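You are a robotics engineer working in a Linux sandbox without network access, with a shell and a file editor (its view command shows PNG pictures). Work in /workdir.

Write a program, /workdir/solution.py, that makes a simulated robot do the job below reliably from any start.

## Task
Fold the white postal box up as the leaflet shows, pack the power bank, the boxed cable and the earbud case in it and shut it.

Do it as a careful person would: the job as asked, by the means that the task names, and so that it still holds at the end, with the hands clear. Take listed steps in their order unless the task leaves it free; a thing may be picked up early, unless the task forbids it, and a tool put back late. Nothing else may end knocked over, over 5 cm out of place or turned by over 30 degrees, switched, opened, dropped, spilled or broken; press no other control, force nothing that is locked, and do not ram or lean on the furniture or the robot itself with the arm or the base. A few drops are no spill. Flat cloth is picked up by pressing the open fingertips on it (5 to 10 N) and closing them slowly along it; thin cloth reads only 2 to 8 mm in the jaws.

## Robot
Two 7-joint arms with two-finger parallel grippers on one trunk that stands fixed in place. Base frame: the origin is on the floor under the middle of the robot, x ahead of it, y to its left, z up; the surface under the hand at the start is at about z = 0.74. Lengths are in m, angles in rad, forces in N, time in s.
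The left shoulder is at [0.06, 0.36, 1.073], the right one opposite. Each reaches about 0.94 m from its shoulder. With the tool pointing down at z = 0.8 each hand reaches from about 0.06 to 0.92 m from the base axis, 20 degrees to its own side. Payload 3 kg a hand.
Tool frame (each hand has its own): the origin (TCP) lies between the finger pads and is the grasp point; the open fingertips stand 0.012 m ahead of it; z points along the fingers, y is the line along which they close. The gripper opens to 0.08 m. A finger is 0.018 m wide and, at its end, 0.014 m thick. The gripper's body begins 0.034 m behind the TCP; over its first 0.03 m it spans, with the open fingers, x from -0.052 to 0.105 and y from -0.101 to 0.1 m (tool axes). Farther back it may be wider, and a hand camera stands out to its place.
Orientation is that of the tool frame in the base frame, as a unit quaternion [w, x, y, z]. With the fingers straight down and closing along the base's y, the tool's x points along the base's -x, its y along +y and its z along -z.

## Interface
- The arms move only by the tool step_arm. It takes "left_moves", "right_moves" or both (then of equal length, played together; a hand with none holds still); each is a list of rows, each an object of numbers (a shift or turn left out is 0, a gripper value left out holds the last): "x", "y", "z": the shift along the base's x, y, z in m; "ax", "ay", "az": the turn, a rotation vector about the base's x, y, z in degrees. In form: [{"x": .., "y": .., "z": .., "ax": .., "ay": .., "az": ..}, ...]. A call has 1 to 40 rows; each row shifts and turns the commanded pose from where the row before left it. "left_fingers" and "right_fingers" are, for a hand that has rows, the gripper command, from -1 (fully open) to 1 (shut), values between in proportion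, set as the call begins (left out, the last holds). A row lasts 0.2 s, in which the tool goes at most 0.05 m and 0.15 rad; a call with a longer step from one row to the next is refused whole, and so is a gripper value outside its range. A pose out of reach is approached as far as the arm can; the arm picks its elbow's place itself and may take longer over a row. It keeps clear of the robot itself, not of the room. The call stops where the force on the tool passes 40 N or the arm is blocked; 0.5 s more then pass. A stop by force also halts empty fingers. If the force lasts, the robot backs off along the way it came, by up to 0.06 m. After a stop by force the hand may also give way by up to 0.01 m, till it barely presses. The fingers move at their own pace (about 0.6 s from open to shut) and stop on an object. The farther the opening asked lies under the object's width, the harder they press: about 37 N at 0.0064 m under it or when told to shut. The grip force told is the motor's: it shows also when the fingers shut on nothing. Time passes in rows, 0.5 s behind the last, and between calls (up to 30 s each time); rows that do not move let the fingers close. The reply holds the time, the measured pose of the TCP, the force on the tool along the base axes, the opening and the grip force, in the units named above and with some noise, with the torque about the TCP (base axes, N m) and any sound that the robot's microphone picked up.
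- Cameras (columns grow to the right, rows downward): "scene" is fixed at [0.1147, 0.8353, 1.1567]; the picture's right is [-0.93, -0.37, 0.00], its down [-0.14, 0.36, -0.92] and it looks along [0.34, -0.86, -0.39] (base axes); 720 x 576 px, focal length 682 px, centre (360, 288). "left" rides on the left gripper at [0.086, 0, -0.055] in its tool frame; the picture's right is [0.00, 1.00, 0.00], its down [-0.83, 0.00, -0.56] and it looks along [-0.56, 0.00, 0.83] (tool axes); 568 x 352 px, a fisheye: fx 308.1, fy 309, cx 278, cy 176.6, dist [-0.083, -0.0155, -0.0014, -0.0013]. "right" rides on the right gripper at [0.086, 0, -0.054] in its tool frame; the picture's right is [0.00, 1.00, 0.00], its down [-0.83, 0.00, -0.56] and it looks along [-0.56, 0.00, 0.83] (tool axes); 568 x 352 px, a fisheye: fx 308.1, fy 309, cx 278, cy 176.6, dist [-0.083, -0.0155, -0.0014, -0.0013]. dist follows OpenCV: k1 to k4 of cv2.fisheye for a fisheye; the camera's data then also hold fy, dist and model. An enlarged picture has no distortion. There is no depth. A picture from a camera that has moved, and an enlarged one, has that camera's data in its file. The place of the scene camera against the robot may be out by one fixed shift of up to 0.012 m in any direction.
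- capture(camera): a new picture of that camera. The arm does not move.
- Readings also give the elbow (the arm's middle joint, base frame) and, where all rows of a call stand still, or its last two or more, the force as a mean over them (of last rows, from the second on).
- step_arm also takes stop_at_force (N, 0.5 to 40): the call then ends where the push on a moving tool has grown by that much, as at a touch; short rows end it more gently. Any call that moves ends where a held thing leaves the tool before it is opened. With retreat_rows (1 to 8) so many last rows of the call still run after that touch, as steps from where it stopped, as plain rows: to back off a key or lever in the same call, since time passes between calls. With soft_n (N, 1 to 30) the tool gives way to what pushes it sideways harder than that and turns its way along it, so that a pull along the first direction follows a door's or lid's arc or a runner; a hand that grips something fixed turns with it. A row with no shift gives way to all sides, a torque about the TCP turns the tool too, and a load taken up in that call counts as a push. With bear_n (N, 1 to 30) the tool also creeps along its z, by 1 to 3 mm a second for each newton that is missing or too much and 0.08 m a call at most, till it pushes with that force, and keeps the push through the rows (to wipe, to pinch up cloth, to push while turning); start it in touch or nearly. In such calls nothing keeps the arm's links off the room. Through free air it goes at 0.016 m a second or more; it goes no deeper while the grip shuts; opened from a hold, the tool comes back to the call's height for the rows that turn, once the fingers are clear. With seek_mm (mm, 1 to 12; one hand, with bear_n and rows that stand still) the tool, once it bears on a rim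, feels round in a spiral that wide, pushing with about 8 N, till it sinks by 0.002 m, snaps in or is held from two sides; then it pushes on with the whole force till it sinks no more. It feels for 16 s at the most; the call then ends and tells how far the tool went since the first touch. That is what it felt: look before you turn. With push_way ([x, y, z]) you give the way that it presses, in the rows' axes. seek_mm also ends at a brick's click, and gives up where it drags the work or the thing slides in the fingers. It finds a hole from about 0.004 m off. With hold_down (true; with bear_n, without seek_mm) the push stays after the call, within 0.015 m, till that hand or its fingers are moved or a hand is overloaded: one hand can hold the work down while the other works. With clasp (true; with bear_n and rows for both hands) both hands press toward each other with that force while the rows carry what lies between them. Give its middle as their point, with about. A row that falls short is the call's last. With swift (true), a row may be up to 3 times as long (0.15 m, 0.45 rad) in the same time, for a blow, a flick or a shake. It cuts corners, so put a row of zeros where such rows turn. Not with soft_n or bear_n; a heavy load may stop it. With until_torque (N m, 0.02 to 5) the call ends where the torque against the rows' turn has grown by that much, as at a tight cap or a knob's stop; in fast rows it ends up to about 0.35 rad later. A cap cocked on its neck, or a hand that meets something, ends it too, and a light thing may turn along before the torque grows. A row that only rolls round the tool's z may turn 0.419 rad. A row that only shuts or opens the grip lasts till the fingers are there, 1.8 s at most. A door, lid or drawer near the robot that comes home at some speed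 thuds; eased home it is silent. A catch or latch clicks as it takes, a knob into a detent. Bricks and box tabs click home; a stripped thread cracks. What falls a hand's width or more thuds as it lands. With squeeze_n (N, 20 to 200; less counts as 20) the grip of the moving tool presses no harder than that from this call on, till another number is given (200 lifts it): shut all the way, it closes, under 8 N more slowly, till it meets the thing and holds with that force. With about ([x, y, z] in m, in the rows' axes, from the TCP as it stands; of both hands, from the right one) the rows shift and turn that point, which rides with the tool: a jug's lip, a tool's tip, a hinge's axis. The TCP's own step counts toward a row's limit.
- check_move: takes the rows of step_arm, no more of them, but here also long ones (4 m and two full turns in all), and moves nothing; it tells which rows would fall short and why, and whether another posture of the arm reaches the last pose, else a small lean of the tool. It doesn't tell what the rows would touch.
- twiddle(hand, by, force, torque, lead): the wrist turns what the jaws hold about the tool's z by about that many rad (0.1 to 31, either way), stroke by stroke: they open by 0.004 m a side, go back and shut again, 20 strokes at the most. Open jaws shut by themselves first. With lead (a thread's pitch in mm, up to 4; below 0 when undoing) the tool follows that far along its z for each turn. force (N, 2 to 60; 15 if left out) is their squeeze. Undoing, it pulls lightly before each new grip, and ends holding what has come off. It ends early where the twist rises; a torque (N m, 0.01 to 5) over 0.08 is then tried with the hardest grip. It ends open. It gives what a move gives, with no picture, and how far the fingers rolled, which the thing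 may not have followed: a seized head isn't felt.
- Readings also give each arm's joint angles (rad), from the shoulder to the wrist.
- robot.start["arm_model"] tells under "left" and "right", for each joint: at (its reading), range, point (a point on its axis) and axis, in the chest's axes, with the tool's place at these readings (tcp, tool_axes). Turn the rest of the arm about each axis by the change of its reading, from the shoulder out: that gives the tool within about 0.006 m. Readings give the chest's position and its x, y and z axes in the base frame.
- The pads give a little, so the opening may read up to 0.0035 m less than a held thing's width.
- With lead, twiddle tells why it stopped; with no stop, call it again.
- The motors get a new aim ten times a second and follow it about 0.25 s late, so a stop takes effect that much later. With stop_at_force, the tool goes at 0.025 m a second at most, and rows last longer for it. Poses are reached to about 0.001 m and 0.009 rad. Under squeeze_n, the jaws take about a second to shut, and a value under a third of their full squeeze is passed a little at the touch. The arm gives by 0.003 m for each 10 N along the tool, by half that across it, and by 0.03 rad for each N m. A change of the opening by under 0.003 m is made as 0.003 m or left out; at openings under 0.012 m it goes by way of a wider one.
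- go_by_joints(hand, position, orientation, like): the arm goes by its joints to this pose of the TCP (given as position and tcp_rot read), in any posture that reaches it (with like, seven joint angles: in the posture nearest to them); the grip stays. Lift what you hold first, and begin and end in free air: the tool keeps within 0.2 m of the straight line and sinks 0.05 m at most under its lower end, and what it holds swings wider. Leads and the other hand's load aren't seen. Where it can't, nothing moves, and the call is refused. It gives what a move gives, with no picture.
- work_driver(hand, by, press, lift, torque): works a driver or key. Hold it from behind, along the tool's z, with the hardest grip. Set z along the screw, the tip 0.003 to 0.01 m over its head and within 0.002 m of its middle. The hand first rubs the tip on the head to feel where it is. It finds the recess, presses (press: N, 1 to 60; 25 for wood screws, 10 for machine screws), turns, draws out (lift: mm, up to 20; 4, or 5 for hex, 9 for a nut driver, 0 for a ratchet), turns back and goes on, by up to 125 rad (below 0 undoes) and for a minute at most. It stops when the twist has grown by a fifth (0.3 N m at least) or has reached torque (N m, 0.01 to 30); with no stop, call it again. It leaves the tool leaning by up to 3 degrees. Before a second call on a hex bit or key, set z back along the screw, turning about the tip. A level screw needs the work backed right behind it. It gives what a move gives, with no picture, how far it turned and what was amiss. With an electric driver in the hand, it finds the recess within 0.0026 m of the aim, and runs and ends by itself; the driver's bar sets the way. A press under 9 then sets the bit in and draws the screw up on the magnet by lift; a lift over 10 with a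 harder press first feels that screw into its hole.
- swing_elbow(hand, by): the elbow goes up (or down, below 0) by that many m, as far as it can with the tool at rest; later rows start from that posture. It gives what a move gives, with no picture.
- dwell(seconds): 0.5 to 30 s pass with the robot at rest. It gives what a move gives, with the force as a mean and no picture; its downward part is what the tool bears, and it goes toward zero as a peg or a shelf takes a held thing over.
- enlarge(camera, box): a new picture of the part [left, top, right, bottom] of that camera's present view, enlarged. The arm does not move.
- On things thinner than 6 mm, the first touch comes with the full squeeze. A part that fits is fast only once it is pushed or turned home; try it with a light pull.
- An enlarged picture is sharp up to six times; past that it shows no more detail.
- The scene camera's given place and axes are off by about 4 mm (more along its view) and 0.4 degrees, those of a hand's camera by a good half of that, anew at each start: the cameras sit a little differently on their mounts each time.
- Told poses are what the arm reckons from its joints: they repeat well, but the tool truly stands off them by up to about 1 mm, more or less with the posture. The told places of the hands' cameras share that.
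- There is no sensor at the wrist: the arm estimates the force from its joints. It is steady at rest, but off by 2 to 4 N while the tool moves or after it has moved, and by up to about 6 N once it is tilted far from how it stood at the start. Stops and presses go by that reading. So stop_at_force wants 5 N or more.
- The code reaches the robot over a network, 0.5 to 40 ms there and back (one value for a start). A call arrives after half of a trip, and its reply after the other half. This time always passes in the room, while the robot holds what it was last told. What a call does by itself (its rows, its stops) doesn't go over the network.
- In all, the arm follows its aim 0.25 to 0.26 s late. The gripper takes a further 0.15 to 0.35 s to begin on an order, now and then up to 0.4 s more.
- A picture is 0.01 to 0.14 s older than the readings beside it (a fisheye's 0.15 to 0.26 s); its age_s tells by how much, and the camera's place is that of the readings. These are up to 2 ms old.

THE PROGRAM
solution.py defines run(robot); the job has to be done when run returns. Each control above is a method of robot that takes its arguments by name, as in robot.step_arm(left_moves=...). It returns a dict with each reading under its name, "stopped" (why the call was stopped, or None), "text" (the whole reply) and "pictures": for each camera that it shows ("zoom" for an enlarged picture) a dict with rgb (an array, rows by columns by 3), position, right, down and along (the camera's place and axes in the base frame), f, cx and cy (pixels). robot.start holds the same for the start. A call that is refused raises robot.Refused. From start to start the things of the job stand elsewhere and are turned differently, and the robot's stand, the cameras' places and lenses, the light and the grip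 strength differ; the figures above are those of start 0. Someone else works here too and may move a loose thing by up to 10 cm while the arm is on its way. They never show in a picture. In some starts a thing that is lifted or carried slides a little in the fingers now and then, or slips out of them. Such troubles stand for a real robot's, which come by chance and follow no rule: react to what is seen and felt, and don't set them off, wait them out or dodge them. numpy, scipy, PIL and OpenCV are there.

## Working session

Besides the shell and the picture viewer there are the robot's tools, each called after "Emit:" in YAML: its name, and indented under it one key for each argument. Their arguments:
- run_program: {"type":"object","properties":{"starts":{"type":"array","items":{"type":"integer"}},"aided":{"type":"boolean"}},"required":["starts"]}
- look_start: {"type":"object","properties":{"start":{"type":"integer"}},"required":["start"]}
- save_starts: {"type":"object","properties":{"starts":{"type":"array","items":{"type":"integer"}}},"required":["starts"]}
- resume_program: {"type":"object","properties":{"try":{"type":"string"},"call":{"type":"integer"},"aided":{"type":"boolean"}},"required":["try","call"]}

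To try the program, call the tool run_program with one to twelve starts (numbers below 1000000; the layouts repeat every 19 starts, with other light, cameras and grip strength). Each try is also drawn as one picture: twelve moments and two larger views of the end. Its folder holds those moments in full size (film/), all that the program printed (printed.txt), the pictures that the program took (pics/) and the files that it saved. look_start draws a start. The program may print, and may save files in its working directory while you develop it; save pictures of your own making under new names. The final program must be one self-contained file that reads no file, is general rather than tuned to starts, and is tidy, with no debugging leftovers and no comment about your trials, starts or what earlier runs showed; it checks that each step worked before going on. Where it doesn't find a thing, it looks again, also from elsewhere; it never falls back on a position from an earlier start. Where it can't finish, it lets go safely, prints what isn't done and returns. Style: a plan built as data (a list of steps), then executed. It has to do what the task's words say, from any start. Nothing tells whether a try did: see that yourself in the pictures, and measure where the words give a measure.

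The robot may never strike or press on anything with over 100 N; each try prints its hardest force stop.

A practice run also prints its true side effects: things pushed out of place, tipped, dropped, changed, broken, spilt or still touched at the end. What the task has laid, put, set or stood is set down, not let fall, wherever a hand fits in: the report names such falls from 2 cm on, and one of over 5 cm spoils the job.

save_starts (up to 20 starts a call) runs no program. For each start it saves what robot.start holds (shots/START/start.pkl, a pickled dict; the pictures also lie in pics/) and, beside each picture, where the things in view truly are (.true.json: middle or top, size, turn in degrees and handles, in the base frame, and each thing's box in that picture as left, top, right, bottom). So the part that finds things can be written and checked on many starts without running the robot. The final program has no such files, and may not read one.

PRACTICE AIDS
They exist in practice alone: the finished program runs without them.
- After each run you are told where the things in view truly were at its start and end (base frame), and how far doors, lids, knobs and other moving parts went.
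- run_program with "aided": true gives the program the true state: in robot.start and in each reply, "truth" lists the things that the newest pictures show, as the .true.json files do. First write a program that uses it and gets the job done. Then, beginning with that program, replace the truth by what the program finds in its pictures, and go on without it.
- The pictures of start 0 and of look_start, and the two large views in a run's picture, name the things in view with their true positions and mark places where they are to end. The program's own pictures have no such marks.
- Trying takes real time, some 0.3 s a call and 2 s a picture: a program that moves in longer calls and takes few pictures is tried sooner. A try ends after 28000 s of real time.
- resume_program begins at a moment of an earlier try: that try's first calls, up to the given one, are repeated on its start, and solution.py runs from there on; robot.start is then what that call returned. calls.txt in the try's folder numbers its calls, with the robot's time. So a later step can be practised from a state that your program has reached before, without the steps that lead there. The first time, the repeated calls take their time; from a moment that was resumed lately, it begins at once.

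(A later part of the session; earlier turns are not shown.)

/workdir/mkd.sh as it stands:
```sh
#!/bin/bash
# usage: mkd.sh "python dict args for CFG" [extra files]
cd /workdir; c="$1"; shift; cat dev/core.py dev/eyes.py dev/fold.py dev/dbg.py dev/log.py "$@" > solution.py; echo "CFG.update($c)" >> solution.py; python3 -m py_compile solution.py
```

```bash
cd /workdir && sed -n 421,1000p dev/fold.py; cat dev/dbg.py dev/log.py
```

```text
            self.go(hand, [flap.pose(length - inset, level)], pace=2)
            felt, hover = self.arms.force(hand) - free, flap.corner(self.arms.pose(hand))[1] - table
            lack = push - felt @ flap.outward
            if felt[2] > 8 + round_:
                level += 0.12 * felt[2]
            elif hover > 0.4 and lack > push / 2 and round_ < 4:
                level -= hover + 0.2
            elif lack > 2 and inset < 16:
                inset += min(0.4 * lack, 3.5)
            else:
                break
        return inset, free

    def lift_flap(self, hand, flap, edges, push):
        """Pushes the pad against the flap's edge and takes it along `edges` by friction, pushing harder as the crease
        stiffens. A stroke that slips off leaves the edge a little higher, which gives the next one a better hold."""
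        length, push = edges[0][0], push + min(self.attempt, 3)
        give = 0.45 * push
        self.go(hand, [flap.pose(length + 6, SAFE)], jaws={hand: flap.width})
        for _ in range(4):
            inset, free = self.meet_edge(hand, flap, length, push)
            path = []
            for along, up, slope in edges[1:]:
                deep, lead = give + min(slope / 3, 5), min(slope / 4, 4)
                path.append(flap.pose(along - deep * cos(slope) - lead * sin(slope) + give - inset,
                                      up - deep * sin(slope) + lead * cos(slope) - 0.5))
            self.go(hand, path[:4], pace=6)
            if (self.arms.force(hand) - free) @ flap.outward > 5:
                self.go(hand, path[4:], pace=6)
                return self.go(hand, [flap.pose(length + 6, 0.7 * up)], pace=10)
            self.go(hand, [flap.pose(length + 5, edges[4][1])], pace=10)

    def push_flap(self, hand, flap, length, last, dwell):
        """Pushes a flap that stands a little open on to `last` degrees and lets it come back."""
        def behind(a):
            if a <= 90:
                return flap.pose((length - 3) * cos(a) + HALF * sin(a), max(2.0, HALF + length * sin(a) - 8 - 6 * cos(a)))
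            return flap.pose((length - 8) * cos(a) + HALF * sin(a), HALF + (length - 8) * sin(a) - HALF * cos(a))

        self.go(hand, [flap.pose(length + 8, SAFE)], jaws={hand: flap.width})
        self.go(hand, [flap.pose(length + 8, 20), flap.pose(length + 6, 3)], pace=15)
        self.go(hand, [behind(a) for a in steps(18, last, 7)], pace=7)
        if dwell:
            self.arms.wait(min(dwell * (1 + self.attempt), 30))
        self.go(hand, [behind(a) for a in steps(last, last / 2 - 12, 12)[1:]], pace=15)

    def check_angle(self, hand, name, least):
        self.look(hand)
        require(self.state[name] >= least, "the %s stands at only %.0f degrees" % (name, self.state[name]))

    def check_height(self, hand, name, least):
        self.look(hand)
        require(self.height(name) >= least, "the %s is lifted by only %.0f mm" % (name, self.height(name)))

    # ------------------------------------------------------------ the folds

    def lift_side(self, side):
        hand, name = self.box.front_hand, SIDES[side] + "side"
        if self.height(name) >= 8:
            return
        self.hold(self.box.lid_hand, (0, 28), -90, (0, 20), 30)
        flap = Flap(self.box, (101.6 * side, -32), (side, 0), 90, 22)
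        self.unsure[name] = ANY_ANGLE
        self.go(hand, [self.in_lane(flap.pose(51, SAFE), -120)])
        self.lift_flap(hand, flap, [chain([45], [a]) for a in steps(0, 60, 5)], 13)
        self.leave(hand, -120)
        self.check_height(hand, name, 8)

    def fold_side(self, side):
        hand, name = self.box.front_hand, SIDES[side] + "side"
        self.lift_side(side)
        self.hold(self.box.lid_hand, (0, 45), -90, (0, 4), 28)
        flap = Flap(self.box, (101.6 * side, -52), (side, 0), 90, 20)
        self.unsure.update({name: ANY_ANGLE, **{SIDES[side] + ear: (-60, 10) for ear in ("front ear", "back ear")}})
        self.go(hand, [self.in_lane(flap.pose(53, SAFE), -110)])
        self.push_flap(hand, flap, 45, 161, 15)
        self.leave(hand, -110)
        self.check_angle(hand, name, 82)

    def fold_ear(self, side, end):
        """end: -1 for a front ear, 1 for a back ear. The shut fingers lean away from the ear, so
        that they push it low down and don't tip the side that it hangs on."""
        hand, name = self.box.front_hand, SIDES[side] + ("front ear" if end < 0 else "back ear")

        def behind(a, gap=0, z=11):
            off = 8.7 * abs(cos(a)) + 13 * abs(sin(a)) + HALF + gap
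            inward, outward = 36 * sin(a) - off * cos(a), 36 * cos(a) + off * sin(a)
            lean = side * 6 * cos(a), end * 17 * max(sin(a), 0)
            return self.box.pose((side * (101.6 - inward), end * (73.1 + outward), z), 0, lean)

        if end < 0:
            self.hold(self.box.lid_hand, (0, 105), -90, (0, 4), 20)
        else:
            self.hold(self.box.lid_hand, (0, 250), -90, (0, 20), 22)
        self.unsure[name] = -60, 124
        self.go(hand, [self.in_lane(behind(-40, 4, 150), -150), behind(-40, 4, SAFE)], jaws={hand: 0})
        self.go(hand, [behind(-40, 4)], pace=25)
        self.go(hand, [behind(a) for a in steps(-40, 154, 10)], pace=9)
        self.arms.wait(6 * (1 + self.attempt))
        self.go(hand, [behind(a) for a in steps(154, 65, 15)[1:]], pace=15)
        self.check_angle(hand, name, 78)

    def lift_front(self):
        hand = self.box.front_hand
        if self.height("front wall") >= 10:
            return
        self.hold(self.box.lid_hand, (0, 45), -90, (0, 4), 30)
        flap = Flap(self.box, (18, -76.6), (0, -1), 0, 22, 60)
        self.unsure["wall top"] = ANY_ANGLE
        self.lift_flap(hand, flap, [chain(FRONT, (0, a, min(a, 16))) for a in steps(0, 30, 3)], 14)
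        self.check_height(hand, "front wall", 10)

    def raise_front(self):
        hand = self.box.front_hand

        def behind(angles, inset, tilt):
            along, up, slope = chain(FRONT, angles)
            steep = max(slope, 90 - tilt)
            along += HALF * sin(slope) - inset * cos(slope) - 9 * cos(steep)
            up += HALF - HALF * cos(slope) - inset * sin(slope) - 9 * sin(steep)
            return flap.pose(along, max(up, FINGER * sin(tilt)), tilt)

        self.lift_front()
        self.hold(self.box.lid_hand, (0, 45), -90, (0, 4), 30)
        flap = Flap(self.box, (0, -76.6), (0, -1), 0, 0, 45)
        self.unsure["front wall"] = ANY_ANGLE
        self.go(hand, [flap.pose(103, SAFE, 6)], jaws={hand: 45})
        self.go(hand, [flap.pose(103, 20, 6), flap.pose(101, 1, 6)], pace=12)
        self.go(hand, [behind((0, 6, 5), 5, 6), behind((1, 11, 9), 6, 6), behind((3, 16, 14), 5, 12), behind((9, 19, 16), 3, 22),
                       behind((20, 19, 16), 1, 32), *(behind((a, 18, 15), 0, 35) for a in steps(28, 68, 8))], pace=6, spin=5)
        self.arms.wait(4 * (1 + self.attempt))
        self.go(hand, [behind((a, 10, 5), -3, 35) for a in (60, 40, 20)], pace=15)
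        self.check_height(hand, "front wall", 45)

    def roll_front(self):
        """The inner finger pushes the front up and folds it over the ears while the outer one keeps it
        upright. The hand then slides down over the double wall and squeezes its tabs into their slots."""
        hand = self.box.front_hand

        def inner_tip(y, z, tilt, width):
            return self.box.pose((0, y, z), 0, (0, -tilt), (0, width / 2))

        def behind(angles, gap=0):
            along, up, slope = chain((*FRONT[:2], 24), angles)
            off = HALF + gap + FINGER * max(0, sin(slope + 35))
            return inner_tip(-76.6 - along - off * sin(slope), max(HALF + up - off * cos(slope), 34), 35, 36)

        def slide(*stations):
            for y, z, tilt, width in stations:
                self.insist(hand, inner_tip(y, z, tilt, width), pace=3, spin=3, jaws={hand: width})

        if self.state["front wall"] < 80:
            self.hold(self.box.lid_hand, (0, 62), -90, (0, 4), 28)
            self.unsure.update({"front wall": (10, 96), "wall top": (0, 100), "inner wall": (0, 100)})
            self.arms.sounds, start = "", behind((30, 8, 6), 14)
            self.go(hand, [self.in_lane(self.raised(start, 150), -200), self.in_lane(start, -200)], jaws={hand: 36})
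            self.go(hand, [start], pace=20)
            self.go(hand, [behind((a, 18, 14)) for a in steps(36, 85, 6)], pace=7)
            slide((-46, 66, 35, 36), (-54, 58, 35, 36), (-53, 50, 32, 33), (-50.5, 38, 28, 32))
            self.leave(self.box.lid_hand, 190)
            slide((-50, 22, 8, 29), (-49.5, 11, -10, 29))
            for width in (23, 17, 0):
                outer_tip = self.box.pose((0, -81, 15), 0, (0, 10), (0, -max(width, 13) / 2))
                self.insist(hand, outer_tip, pace=3, spin=3, jaws={hand: width})
            self.insist(hand, self.box.pose((0, -73.2, 12), 0), pace=3, spin=3)
            self.insist(hand, self.box.pose((0, -73.2, 0), 0), pace=2, squeeze_n=20)
            self.arms.grip(hand, 40, squeeze_n=200)
            if "click" in self.arms.sounds:
                self.state, self.unsure = {**self.state, **LOCKED}, {}
            self.check_angle(hand, "front wall", 80)
        self.state.update(LOCKED)

    def lift_wing(self, side):
        hand, name = self.box.lid_hand, SIDES[side] + "wing"
        if self.height(name) >= 7:
            return
        self.hold(self.box.front_hand, (0, 178), 90, (0, -20), 30, 70)
        flap = Flap(self.box, (97 * side, 226), (side, 0), -90, 22)
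        self.unsure[name] = ANY_ANGLE
        self.go(hand, [self.in_lane(flap.pose(43, SAFE), 290)])
        self.lift_flap(hand, flap, [chain([37], [a]) for a in steps(0, 60, 5)], 14)
        self.leave(hand, 290)
        self.check_height(hand, name, 7)

    def fold_wing(self, side):
        hand, name = self.box.lid_hand, SIDES[side] + "wing"
        self.lift_wing(side)
        self.hold(self.box.front_hand, (0, 178), 90, (0, -20), 30, 70)
        flap = Flap(self.box, (97 * side, 228), (side, 0), -90, 22)
        self.unsure[name] = ANY_ANGLE
        self.go(hand, [self.in_lane(flap.pose(45, SAFE), 290)])
        self.push_flap(hand, flap, 37, 160, 10)
        self.leave(hand, 290)
        self.check_angle(hand, name, 86)

    def lift_lid_flap(self):
        hand = self.box.lid_hand
        if self.height("lid flap") >= 7:
            return
        self.hold(self.box.front_hand, (-12, 170), 0, (-20, 0), 30, 70)
        flap = Flap(self.box, (20, 264.6), (0, 1), -180, 22, 60)
        self.unsure["lid flap"] = 0, 50
        self.go(hand, [self.in_lane(flap.pose(43, 150), 340)])
        self.lift_flap(hand, flap, [chain([37], [a]) for a in steps(0, 60, 5)], 17)
        self.leave(hand, 340)
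        self.check_height(hand, "lid flap", 7)

    def fold_lid_flap(self):
        """The flap is left well short of upright: springing out against the wall, it will keep the lid shut."""
        hand = self.box.lid_hand
        self.lift_lid_flap()
        self.hold(self.box.front_hand, (-12, 170), 0, (-20, 0), 30, 70)
        flap = Flap(self.box, (22, 264.6), (0, 1), -180, 22, 60)
        self.unsure["lid flap"] = ANY_ANGLE
        self.go(hand, [self.in_lane(flap.pose(45, 150), 340)])
        self.push_flap(hand, flap, 37, min(138 + 8 * self.attempt, 160), 0)
        self.leave(hand, 340)
        self.stand_back(self.box.front_hand)
        self.state["lid flap"] = 65
        self.check_angle(hand, "lid flap", 57)

    # ------------------------------------------------------------ shutting

    def shut(self):
        if self.state["back wall"] + self.state["lid"] < 170:
            self.freshen()
            self.look(self.box.front_hand)
            self.steady_front()
            self.park(self.box.lid_hand, 330, -180)
            self.unsure.update({"back wall": (0, 94), "lid": (0, 98)})
            self.swing_lid()
            self.tuck_flap()
            self.rise(self.box.lid_hand, 230, pace=10)
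            self.state["lid flap"] = 86
            self.look(self.box.front_hand)
        require(self.state["back wall"] + self.state["lid"] >= 170, "the lid doesn't stay shut")
        self.freshen()

    def steady_front(self):
        """The front hand bears on the front wall's top, leaning well back to let the lid's flap pass."""
        hand = self.box.front_hand
        self.go(hand, [self.box.pose((0, -78, z), 90, (0, -41)) for z in (SAFE, 56)], jaws={hand: 80})
        self.go(hand, [self.box.pose((0, -76.5, 40), 90, (0, -41))], pace=3)
        self.look(self.box.lid_hand)

    def swing_lid(self):
        """The outer finger swings the lid over till the wings are in, then slides back behind the back wall,
        which leaves the lid under the inner finger."""
        hand, flap = self.box.lid_hand, Flap(self.box, (0, 76.6), (0, 1), -180, 0)
        wall, lid = self.state["back wall"], self.state["lid"]

        def behind(wall, lid, inset, tilt, bite=0):
            along, up, slope = chain((45, 143), (wall, lid))
            steep = max(slope, 90 - tilt)
            return flap.pose(along - inset * cos(steep) + (HALF - bite) * sin(steep),
                             HALF + up - inset * sin(steep) - HALF * cos(steep), tilt)

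        if wall < 20:
            self.go(hand, [flap.pose(218, SAFE), flap.pose(218, 12)], jaws={hand: 80})
            self.go(hand, [flap.pose(212, 2.5), flap.pose(186, 2.5)], pace=4)
            path = [behind(a, a, a / 2, 2 + a, 3) for a in steps(2, 8, 2)]
            path += [behind(a, a, 0.8 * a - 1, 1.5 * a, 3) for a in steps(10, 20, 2)]
        else:
            self.go(hand, [self.raised(behind(wall, lid, 17, 40, -25), 230)], jaws={hand: 80})
            path = [behind(wall, lid, 17, 40, -25)]
        path += [behind(a, 23, 17, 33) for a in steps(24, 90, 6) if a + 23 > wall + lid]
        path += [behind(90, a, 17, a + 2) for a in steps(32, 44, 6) if a == 44 or a + 90 > wall + lid]
        path += [behind(90, 45, 80, 47, -2), behind(90, 45, 143, 47, -2)]
        self.go(hand, [*path, flap.pose(11, 48, 47), flap.pose(10, 39, 48), flap.pose(1.4, 39, 48)], pace=8, spin=4)

    def tuck_flap(self):
        """The sides of the front hand's fingers lead the flap's edge in over the front wall, and the lid is pressed home."""
        hand, other = self.box.front_hand, self.box.lid_hand
        brace = Flap(self.box, (0, 76.6), (0, 1), -180, 0)

        def edge(y, z):
            return self.box.pose((0, y, z), 90, (0, -22), (0, 8.5))

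        self.go(hand, [self.box.pose((0, y, 56), 90, (0, -41)) for y in (-84, -125)], pace=10)
        self.go(other, [brace.pose(1.4, 35, 28)], pace=4, spin=3)
        self.go(hand, [edge(-108, 66)], pace=10)
        self.go(hand, [edge(-88, 65), edge(-76, 59), edge(-61, 56)], pace=3)
        self.arms.move({hand: [edge(-62, 56), edge(-66, 56)], other: [brace.pose(1.4, 33, 18)]}, pace=1.5, spin=2)
        self.go(hand, [edge(-90, 60), edge(-130, 90)], pace=10)
        self.go(other, [brace.pose(1.4, 31, 9)], pace=2, spin=2)
        self.arms.wait(min(10 * (1 + self.attempt), 30))


# ---------------------------------------------------------------- the plan

PLAN = [
    ("find the things", Job.survey),
    ("make room for the blank", Job.make_room),
    ("lay the blank square", Job.square_up),
    ("lift the far side", Job.lift_side, 1),
    ("lift the near side", Job.lift_side, -1),
    ("fold the far side up", Job.fold_side, 1),
    ("fold the near side up", Job.fold_side, -1),
    ("fold the far front ear in", Job.fold_ear, 1, -1),
    ("fold the near front ear in", Job.fold_ear, -1, -1),
    ("lift the front", Job.lift_front),
    ("raise the front wall", Job.raise_front),
    ("roll the inner wall in", Job.roll_front),
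    ("fold the far back ear in", Job.fold_ear, 1, 1),
    ("fold the near back ear in", Job.fold_ear, -1, 1),
    ("change hands", Job.freshen),
    ("lift the far wing", Job.lift_wing, 1),
    ("fold the far wing up", Job.fold_wing, 1),
    ("lift the near wing", Job.lift_wing, -1),
    ("fold the near wing up", Job.fold_wing, -1),
    ("turn the hands", Job.freshen),
    ("lift the lid's flap", Job.lift_lid_flap),
    ("fold the lid's flap up", Job.fold_lid_flap),
    *(("pack the " + name, Job.pack, name) for name in ITEMS),
    ("shut the lid", Job.shut),
]
TRIES = 5


def carry_out(job, move, arguments):
    """Does one step; after a mishap it takes stock and tries again. Tells whether the step worked."""
    for job.attempt in range(TRIES):
        try:
            if job.attempt:
                job.take_stock()
            move(job, *arguments)
            return True
        except (Failed, job.robot.Refused) as trouble:
            print("  %s" % trouble)
    return False


def run(robot):
    job = Job(robot)
    for number, (title, move, *arguments) in enumerate(PLAN):
        print(title)
        if not carry_out(job, move, arguments):
            with suppress(Failed, robot.Refused):
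                job.let_go()
            print("Not done: " + "; ".join(step[0] for step in PLAN[number:]))
            return
    print("The box is packed and shut.")

# ---- debugging helpers
HIDE=[]
np.set_printoptions(precision=1, suppress=True, linewidth=200)
PIV={'inner wall':(0,-.1285),'wall top':(0,-.1216),'front wall':(0,-.0766),'right front ear':(.1247,-.0731),'left front ear':(-.1247,-.0731),'right lid wing':(.097,.1933),'left lid wing':(-.097,.1933),'right back ear':(.1247,.0731),'left back ear':(-.1247,.0731),'right side':(.1016,0),'left side':(-.1016,0),'lid':(0,.1216),'lid flap':(0,.2646),'back wall':(0,.0766)}
def true_frame(th):
    A=[(0,0)];Bq=[th['white postal box']['centre'][:2]]
    for k,v in PIV.items():
        t=th.get('white postal box '+k)
        if t and t['pivot'][2]<0.7435: A.append(v);Bq.append(t['pivot'][:2])
    if len(A)<4: return Frame(*Bq[0],th['white postal box']['yaw'])
    A=np.array(A);Bq=np.array(Bq);a=A-A.mean(0);b=Bq-Bq.mean(0)
    yaw=np.degrees(np.arctan2((a[:,0]*b[:,1]-a[:,1]*b[:,0]).sum(),(a*b).sum()))
    return Frame(*(Bq.mean(0)-turn('z',yaw)[:2,:2]@A.mean(0)),yaw)
def peek(job,tag='',cams=('scene',)):
    T={}
    for c in cams:
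        if c=='zoom':
            sc=job.robot.start['pictures']['scene'] if 'scene' in job.robot.start.get('pictures',{}) else job.robot.capture(camera='scene')['pictures']['scene']
            d=job.box.world([0,20,30])-sc['position']; z=d@sc['along']; u,v=sc['cx']+sc['f']*(d@sc['right'])/z, sc['cy']+sc['f']*(d@sc['down'])/z; w=sc['f']*0.2/z
            r=job.robot.enlarge(camera='scene',box=[max(0,int(u-w)),max(0,int(v-w*.8)),min(720,int(u+w)),min(576,int(v+w*.8))])
        else: r=job.robot.capture(camera=c)
        for t in r.get('truth',[]): T[t['name']]=t
    bx=T.get('white postal box')
    ab=lambda k:''.join(w[0] if i<len(k.split())-1 else w[:4] for i,w in enumerate(k.split()))
    print('  ##',tag,'t=%.0f'%job.arms.last['clock'],bx and (job.box.local(bx['centre']),bx['yaw'],bx['tilt']),' '.join('%s=%.0f'%(ab(k[17:]),t['now']) for k,t in T.items() if 'now' in t and abs(t['now'])>1 and not any(w in k for w in HIDE)))
    return T
def tell(job,hand,tag=''):
    a=job.arms; tip=lambda p:job.box.local(p[0]+p[1][:,2]*0.012)
    print('   ',tag,hand[0],tip(a.pose(hand)),'err',tip(a.pose(hand))-tip(a.aim[hand]),'F',a.force(hand)@job.box.axes,'o=%.1f'%a.opening(hand),*[(k,v) for k,v in a.last.items() if 'sound' in k or 'hear' in k or 'micro' in k])
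def resync(job,hands=HANDS,dz=0.03):
    a=job.arms; a.last=job.robot.step_arm(**{h+'_moves':[{'z':dz/3}]*3+[{}]*2 for h in hands})
    a.aim.update({h:a.pose(h) for h in hands})
def swiv(job):
    o=[]
    for h in HANDS:
        sg=1 if h=='left' else -1; sh=np.array([.06,.36*sg,1.073]); p,r=job.arms.pose(h); u=p-0.21*r[:,2]-sh; u/=np.linalg.norm(u)
        e=np.array(job.arms.last[h+'_elbow'])-sh; up=np.array([0,0,1.])-u*u[2]; up/=np.linalg.norm(up)
        o.append(round(float(np.degrees(np.arctan2(e@np.cross(up,u)*sg,e@up)))))
    return o
def pad(job,hand,flap,tag=''):
    a=job.arms; p0,r0=flap.pose(0,0); c=r0.T@(flap.box.world((*flap.hinge,0))-p0)
    def at(p):
        q=flap.box.local(p[0]+p[1]@c); return np.array([(q[:2]-flap.hinge)@flap.out,q[2]])
    f=a.force(hand)@flap.box.axes; z=a.pose(hand)[1][:,2]@flap.box.axes
    print('   ',tag,'pad',at(a.pose(hand)),'cmd',at(a.aim[hand]),'tilt %.1f'%-np.degrees(np.arcsin(z[:2]@flap.out)),'F',np.array([f[:2]@flap.out,f[2]]),swiv(job))


# ---- debugging wrapper
import pickle as _pk
CFG=dict(first=0,last=99,truth=False,state=None)
_STEP=[0]; _OUT=[]; _pr=print
def print(*a,**k):
    if k: return _pr(*a,**k)
    _pr('[%d]'%_STEP[0],*[str(x).strip()[:110] for x in a]); log('   PRINT',*a)
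_LOG=open('log.txt','w'); _REC=[]
def _name(k,m):
    k=k[17:]
    for w,s in (('right ',1),('left ',-1)):
        if k.startswith(w): return SIDES[s*m]+k[len(w):].replace('lid wing','wing')
    return k
def _short(k): return ''.join(w[0] for w in k.split()[:-1])+k.split()[-1][:4]
def log(*a): print(*a,file=_LOG,flush=True)
class Spy:
    def __init__(s,robot):
        s.r=robot; s.start=robot.start; s.Refused=robot.Refused; s.n=CFG.get('call',0); s.T={}; s.job=None; s.fresh={}
    def __getattr__(s,k):
        def f(**kw):
            r=getattr(s.r,k)(**kw); s.n+=1
            if k in('capture','enlarge'):
                for t in r.get('truth',[]): s.T[t['name']]=t; s.fresh[t['name']]=t
                if kw['camera']!='scene': s.pic=(s.n,kw['camera']); _REC.append(('pic',s.n,kw['camera'],r.get('truth'),{h:s.job.arms.pose(h) for h in HANDS}))
            else:
                s.fresh={}; b=s.job.box; o=[]
                for h in HANDS:
                    w,x,y,z=r[h+'_tcp_rot']; R=Rotation.from_quat([x,y,z,w]).as_matrix(); F=np.array(r[h+'_force'])@b.axes
                    if h+'_moves' in kw or kw.get('hand')==h or abs(F).max()>6:
                        o.append('%s%s %s F%s o%.0f'%('*'*(h+'_moves' in kw or kw.get('hand')==h),'L' if h==b.lid_hand else 'W',b.local(np.array(r[h+'_position'])+R[:,2]*.012),np.round(F).astype(int),1000*r[h+'_opening']))
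                log('%d t%.0f'%(s.n,r['clock']),k[:4],*o,r['stopped'] or '',r.get('heard',''),'j6 %.1f %.1f'%(r['left_joint angles'][5],r['right_joint angles'][5]))
                if r.get('heard'): print('    heard',r['heard'])
            return r
        return f
def true_state(j):
    T=j.robot.fresh
    if not T: return None
    if sum('postal box ' in k for k in T)<14 or 'white postal box' not in T: j.robot.capture(camera='scene')
    st={}
    if 'white postal box' in T:
        b=true_frame(T); st={'x':b.x,'y':b.y,'yaw':b.yaw}
    st.update({_name(k,j.box.mirror):t['now'] for k,t in T.items() if 'now' in t})
    return st
def compare(j,tag,before,moved=()):
    pic=j.robot.pic; tr=true_state(j); st=j.state
    if tr is None: _OUT.extend('%s=%.0f'%(_short(k),st[k]) for k in moved); return
    _REC.append(('look',*pic,moved,before,dict(st),tr)); _pk.dump(_REC,open('rec.pkl','wb'))
    e=np.array([*j.box.local([tr['x'],tr['y'],0])[:2]*-1,(st['yaw']-tr['yaw']+180)%360-180]) if 'x' in tr else None
    s=' '.join('%s=%.0f/%.0f'%(_short(k),st[k],tr[k]) for k in PANELS if k in tr and (k in moved or abs(st[k]-tr[k])>5))+''.join(' %s=%.0f/?'%(_short(k),st[k]) for k in moved if k not in tr)
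    if tag[0]=='M' or e is None or abs(e[:2]).max()>3.5 or abs(e[2])>0.8: print(tag,pic[0],e,s)
    elif moved: _OUT.append(' '.join('%s=%.0f/%s'%(_short(k),st[k],'%.0f'%tr[k] if k in tr else '?') for k in moved if k==list(moved)[0] or 'ear' not in k.split()))
    log('   LOOK',pic,e,s,'| x %.4f y %.4f yaw %.2f'%(st['x'],st['y'],st['yaw']))
    if CFG['truth']: st.update(tr)
_bel=Job.believe
def believe(j,guess,pictures):
    before=dict(guess); moved=dict(j.unsure); ok=False
    try: _bel(j,guess,pictures); ok=True
    finally:
        compare(j,('look' if ok else 'MISFIT')+(' x%d'%len(pictures))*(len(pictures)>1),before,moved); log('   AGREE',sum(p.agreement(j.state) for p in pictures)/len(pictures))
Job.believe=believe
_so=sticking_out
def sticking_out(*a):
    r=_so(*a); log('   STICK',r); return r
_fi=find_item
def find_item(state,picture,name,within,*a):
    r=_fi(state,picture,name,within,*a); t=_SPY.fresh.get(name)
    if r and t: log('   ITEM',name,1000*(r.middle-t['centre'][:2]),'%.0f doubt %.1f'%((r.angle-t['yaw']+90)%180-90,r.doubt))
    return r
def _save(job,n):
    _pk.dump({**{k:v for k,v in job.__dict__.items() if k not in('robot','arms')},'items':{k:tuple(v) for k,v in job.items.items()},'aim':job.arms.aim,'call':job.robot.n},open('st%d.pkl'%n,'wb'))
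def run(robot):
    global _SPY
    _SPY=spy=Spy(robot); job=spy.job=Job(spy)
    if CFG['state']:
        import base64,zlib; d=_pk.loads(zlib.decompress(base64.b64decode(CFG['state'])))
        job.arms.aim=d.pop('aim'); spy.n=d.pop('call'); job.__dict__.update(d); job.items={k:Place(*v) for k,v in job.items.items()}
    for number,(title,move,*arguments) in enumerate(PLAN):
        if not CFG['first']<=number<=CFG['last']: continue
        _STEP[0]=number; log('=====',number,title,'call',spy.n)
        _save(job,number)
        if not carry_out(job,getattr(Job,move.__name__),arguments):
            with suppress(Failed,robot.Refused): job.let_go()
            _pr(*_OUT); print('NOT DONE'); return
    _pr(*_OUT); print('END call',spy.n,'t=%.0f'%job.arms.last['clock'])
    _save(job,CFG['last']+1)
```

```bash
cd /workdir && ./mkd.sh "last=99"
```

```text
(no output)
```

Emit:
run_program:
  starts: [6,1,14]
  aided: true

```text
start 6: the program ran to its end; ended at 214 s after 163 calls; force stops 0; side effects: none; picture: runs/086_start6/film.png
truly, at the start (base frame, m): white postal box middle [0.443, 0.074, 0.741], turned -156.0 degrees; power bank middle [0.431, 0.498, 0.75], turned 36.0 degrees; white postal box inside top [0.444, 0.073, 0.743], turned -156.0 degrees; boxed cable middle [0.379, -0.307, 0.75], turned -146.0 degrees; earbud case middle [0.526, -0.323, 0.75], turned -118.0 degrees; white postal box left front ear middle [0.516, 0.217, 0.741], turned to -0.0 degrees (shut 90.0, open 0.0); white postal box left side middle [0.557, 0.124, 0.741], turned to 0.0 degrees (shut 90.0, open 0.0); white postal box front wall middle [0.404, 0.165, 0.741], turned to -0.0 degrees (shut 90.0, open 0.0); white postal box wall top middle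 [0.393, 0.189, 0.741], turned to -0.0 degrees (shut 90.0, open 0.0); white postal box right lid wing middle [0.418, -0.151, 0.741], turned to 0.0 degrees (shut 90.0, open 0.0); white postal box lid flap middle [0.557, -0.185, 0.741], turned to 0.0 degrees (shut 90.0, open 0.0); white postal box inner wall middle [0.383, 0.212, 0.741], turned to 0.0 degrees (shut 90.0, open 0.0); white postal box lid middle [0.521, -0.103, 0.741], turned to 0.0 degrees (shut 90.0, open 0.0); white postal box right back ear middle [0.37, -0.066, 0.741], turned to 0.0 degrees (shut 90.0, open 0.0); white postal box back wall middle [0.483, -0.017, 0.741], turned to -0.0 degrees (shut 90.0, open 0.0); white postal box left back ear middle [0.597, 0.034, 0.741], turned to 0.0 degrees (shut 90.0, open 0.0)
truly, at the end (base frame, m): white postal box middle [0.443, 0.074, 0.741], turned -156.0 degrees; power bank middle [0.431, 0.498, 0.75], turned 36.0 degrees; white postal box inside top [0.444, 0.073, 0.743], turned -156.0 degrees; boxed cable middle [0.379, -0.307, 0.75], turned -146.0 degrees; earbud case middle [0.525, -0.364, 0.75], turned -180.0 degrees; white postal box right lid wing middle [0.418, -0.151, 0.741], turned to 0.0 degrees (shut 90.0, open 0.0); white postal box left front ear middle [0.516, 0.217, 0.741], turned to -0.0 degrees (shut 90.0, open 0.0); white postal box inner wall middle [0.383, 0.212, 0.741], turned to 0.0 degrees (shut 90.0, open 0.0); white postal box lid flap middle [0.557, -0.185, 0.741], turned to 0.0 degrees (shut 90.0, open 0.0); white postal box wall top middle [0.393, 0.189, 0.741], turned to -0.0 degrees (shut 90.0, open 0.0); white postal box front wall middle [0.404, 0.165, 0.741], turned to -0.0 degrees (shut 90.0, open 0.0); white postal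 box right back ear middle [0.37, -0.066, 0.741], turned to 0.0 degrees (shut 90.0, open 0.0); white postal box lid middle [0.521, -0.103, 0.741], turned to 0.0 degrees (shut 90.0, open 0.0); white postal box left side middle [0.557, 0.124, 0.741], turned to 0.0 degrees (shut 90.0, open 0.0); white postal box back wall middle [0.483, -0.017, 0.741], turned to -0.0 degrees (shut 90.0, open 0.0); white postal box right front ear middle [0.289, 0.118, 0.741], turned to -0.0 degrees (shut 90.0, open 0.0)
truly, parts that move: white postal box left front ear turns from 90 (shut) to 0 (open) degrees: -0 at the start, -0 to -0 on the way, -0 at the end; white postal box left side turns from 90 (shut) to 0 (open) degrees: 0 at the start, 0 to 0 on the way, 0 at the end; white postal box front wall turns from 90 (shut) to 0 (open) degrees: -0 at the start, -0 to -0 on the way, -0 at the end; white postal box wall top turns from 90 (shut) to 0 (open) degrees: -0 at the start, -0 to -0 on the way, -0 at the end; white postal box right lid wing turns from 90 (shut) to 0 (open) degrees: 0 at the start, 0 to 0 on the way, 0 at the end; white postal box lid flap turns from 90 (shut) to 0 (open) degrees: 0 at the start, 0 to 0 on the way, 0 at the end; white postal box inner wall turns from 90 (shut) to 0 (open) degrees: 0 at the start, 0 to 0 on the way, 0 at the end; white postal box lid turns from 90 (shut) to 0 (open) degrees: 0 at the start, 0 to 0 on the way, 0 at the end
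[1] the boxed cable isn't where it was
[1] the boxed cable isn't where it was
[1] the boxed cable isn't where it was
[1] the boxed cable isn't where it was
[1] the boxed cable isn't where it was

[1] NOT DONE

start 1: the program ran to its end; ended at 163 s after 144 calls; force stops 0; side effects: none; picture: runs/086_start1/film.png
truly, at the start (base frame, m): white postal box middle [0.493, 0.02, 0.741], turned -6.0 degrees; power bank middle [0.368, 0.373, 0.75], turned -45.0 degrees; white postal box inside top [0.493, 0.021, 0.743], turned -6.0 degrees; boxed cable middle [0.436, -0.239, 0.75], turned -109.0 degrees; earbud case middle [0.62, -0.185, 0.75], turned 48.0 degrees; white postal box lid middle [0.514, 0.212, 0.741], turned to 0.0 degrees (shut 90.0, open 0.0); white postal box lid flap middle [0.524, 0.301, 0.741], turned to 0.0 degrees (shut 90.0, open 0.0); white postal box right lid wing middle [0.628, 0.202, 0.741], turned to 0.0 degrees (shut 90.0, open 0.0); white postal box back wall middle [0.504, 0.118, 0.741], turned to -0.0 degrees (shut 90.0, open 0.0); white postal box left lid wing middle [0.401, 0.227, 0.741], turned to 0.0 degrees (shut 90.0, open 0.0); white postal box right back ear middle [0.627, 0.104, 0.741], turned to 0.0 degrees (shut 90.0, open 0.0); white postal box left back ear middle [0.381, 0.131, 0.741], turned to 0.0 degrees (shut 90.0, open 0.0); white postal box inner wall middle [0.476, -0.13, 0.741], turned to 0.0 degrees (shut 90.0, open 0.0); white postal box wall top middle [0.479, -0.105, 0.741], turned to -0.0 degrees (shut 90.0, open 0.0); box leaflet middle [0.815, 0.132, 0.873], turned -88.0 degrees; white postal box front wall middle [0.482, -0.079, 0.741], turned to -0.0 degrees (shut 90.0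, open 0.0)
truly, at the end (base frame, m): white postal box middle [0.493, 0.02, 0.741], turned -6.0 degrees; power bank middle [0.368, 0.373, 0.75], turned -45.0 degrees; white postal box inside top [0.493, 0.021, 0.743], turned -6.0 degrees; boxed cable middle [0.436, -0.239, 0.75], turned -109.0 degrees; earbud case middle [0.62, -0.185, 0.75], turned 48.0 degrees; white postal box inner wall middle [0.476, -0.13, 0.741], turned to 0.0 degrees (shut 90.0, open 0.0); white postal box wall top middle [0.479, -0.105, 0.741], turned to -0.0 degrees (shut 90.0, open 0.0); white postal box lid flap middle [0.524, 0.301, 0.741], turned to 0.0 degrees (shut 90.0, open 0.0); white postal box front wall middle [0.482, -0.079, 0.741], turned to -0.0 degrees (shut 90.0, open 0.0); white postal box left front ear middle [0.358, -0.068, 0.741], turned to -0.0 degrees (shut 90.0, open 0.0); white postal box lid middle [0.514, 0.212, 0.741], turned to 0.0 degrees (shut 90.0, open 0.0); white postal box left lid wing middle [0.401, 0.227, 0.741], turned to 0.0 degrees (shut 90.0, open 0.0); white postal box right front ear middle [0.605, -0.095, 0.741], turned to -0.0 degrees (shut 90.0, open 0.0); white postal box right lid wing middle [0.628, 0.202, 0.741], turned to 0.0 degrees (shut 90.0, open 0.0); white postal box back wall middle [0.504, 0.118, 0.741], turned to -0.0 degrees (shut 90.0, open 0.0); white postal box left back ear middle [0.381, 0.131, 0.741], turned to 0.0 degrees (shut 90.0, open 0.0)
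truly, parts that move: white postal box lid turns from 90 (shut) to 0 (open) degrees: 0 at the start, 0 to 0 on the way, 0 at the end; white postal box lid flap turns from 90 (shut) to 0 (open) degrees: 0 at the start, 0 to 0 on the way, 0 at the end; white postal box right lid wing turns from 90 (shut) to 0 (open) degrees: 0 at the start, 0 to 0 on the way, 0 at the end; white postal box back wall turns from 90 (shut) to 0 (open) degrees: -0 at the start, -0 to -0 on the way, -0 at the end; white postal box left lid wing turns from 90 (shut) to 0 (open) degrees: 0 at the start, 0 to 0 on the way, 0 at the end; white postal box right back ear turns from 90 (shut) to 0 (open) degrees: 0 at the start, 0 to 0 on the way, 0 at the end; white postal box left back ear turns from 90 (shut) to 0 (open) degrees: 0 at the start, 0 to 0 on the way, 0 at the end; white postal box inner wall turns from 90 (shut) to 0 (open) degrees: 0 at the start, 0 to 0 on the way, 0 at the end
[1] the boxed cable isn't where it was
[1] the boxed cable isn't where it was
[1] the boxed cable isn't where it was
[1] the boxed cable isn't where it was
[1] the boxed cable isn't where it was

[1] NOT DONE

start 14: the program ran to its end; ended at 89 s after 71 calls; force stops 0; side effects: none; picture: runs/086_start14/film.png
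truly, at the start (base frame, m): white postal box middle [0.479, -0.002, 0.741], turned 21.0 degrees; power bank middle [0.619, 0.498, 0.75], turned -115.0 degrees; white postal box inside top [0.479, 0.0, 0.743], turned 21.0 degrees; boxed cable middle [0.415, -0.268, 0.75], turned -88.0 degrees; earbud case middle [0.592, -0.249, 0.75], turned -175.0 degrees; white postal box right lid wing middle [0.514, 0.223, 0.741], turned to 0.0 degrees (shut 90.0, open 0.0); white postal box right back ear middle [0.559, 0.136, 0.741], turned to 0.0 degrees (shut 90.0, open 0.0); white postal box inner wall middle [0.534, -0.142, 0.741], turned to -0.0 degrees (shut 90.0, open 0.0); box leaflet middle [0.866, 0.166, 0.873], turned -100.0 degrees; white postal box wall top middle [0.525, -0.118, 0.741], turned to -0.0 degrees (shut 90.0, open 0.0); white postal box right side middle [0.595, 0.044, 0.741], turned to 0.0 degrees (shut 90.0, open 0.0); white postal box front wall middle [0.515, -0.094, 0.741], turned to -0.0 degrees (shut 90.0, open 0.0); white postal box right front ear middle [0.632, -0.051, 0.741], turned to -0.0 degrees (shut 90.0, open 0.0); white postal box lid middle [0.409, 0.178, 0.741], turned to -0.0 degrees (shut 90.0, open 0.0); white postal box back wall middle [0.443, 0.091, 0.741], turned to -0.0 degrees (shut 90.0, open 0.0); white postal box lid flap middle [0.376, 0.262, 0.741], turned to 0.0 degrees (shut 90.0, open 0.0)
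truly, at the end (base frame, m): white postal box middle [0.479, -0.002, 0.741], turned 21.0 degrees; power bank middle [0.619, 0.498, 0.75], turned -115.0 degrees; white postal box inside top [0.479, 0.0, 0.743], turned 21.0 degrees; boxed cable middle [0.416, -0.353, 0.75], turned -179.0 degrees; earbud case middle [0.594, -0.335, 0.75], turned -180.0 degrees; white postal box lid flap middle [0.376, 0.262, 0.741], turned to 0.0 degrees (shut 90.0, open 0.0); white postal box lid middle [0.409, 0.178, 0.741], turned to -0.0 degrees (shut 90.0, open 0.0); white postal box left lid wing middle [0.301, 0.139, 0.741], turned to 0.0 degrees (shut 90.0, open 0.0); white postal box right lid wing middle [0.514, 0.223, 0.741], turned to 0.0 degrees (shut 90.0, open 0.0); white postal box inner wall middle [0.534, -0.142, 0.741], turned to -0.0 degrees (shut 90.0, open 0.0); white postal box wall top middle [0.525, -0.118, 0.741], turned to -0.0 degrees (shut 90.0, open 0.0); white postal box left front ear middle [0.401, -0.142, 0.741], turned to -0.0 degrees (shut 90.0, open 0.0); white postal box back wall middle [0.443, 0.091, 0.741], turned to -0.0 degrees (shut 90.0, open 0.0); white postal box front wall middle [0.515, -0.094, 0.741], turned to -0.0 degrees (shut 90.0, open 0.0); white postal box left back ear middle [0.328, 0.045, 0.741], turned to 0.0 degrees (shut 90.0, open 0.0); white postal box right back ear middle [0.559, 0.136, 0.741], turned to 0.0 degrees (shut 90.0, open 0.0)
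truly, parts that move: white postal box right lid wing turns from 90 (shut) to 0 (open) degrees: 0 at the start, 0 to 0 on the way, 0 at the end; white postal box right back ear turns from 90 (shut) to 0 (open) degrees: 0 at the start, 0 to 0 on the way, 0 at the end; white postal box inner wall turns from 90 (shut) to 0 (open) degrees: -0 at the start, -0 to -0 on the way, -0 at the end; white postal box wall top turns from 90 (shut) to 0 (open) degrees: -0 at the start, -0 to -0 on the way, -0 at the end; white postal box right side turns from 90 (shut) to 0 (open) degrees: 0 at the start, 0 to 0 on the way, 0 at the end; white postal box front wall turns from 90 (shut) to 0 (open) degrees: -0 at the start, -0 to -0 on the way, -0 at the end; white postal box right front ear turns from 90 (shut) to 0 (open) degrees: -0 at the start, -0 to -0 on the way, -0 at the end; white postal box lid turns from 90 (shut) to 0 (open) degrees: -0 at the start, -0 to -0 on the way, -0 at the end
[2] it found no way there; nothing moved
[2] it found no way there; nothing moved
[2] it found no way there; nothing moved
[2] it found no way there; nothing moved
[2] it found no way there; nothing moved

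[2] NOT DONE
```

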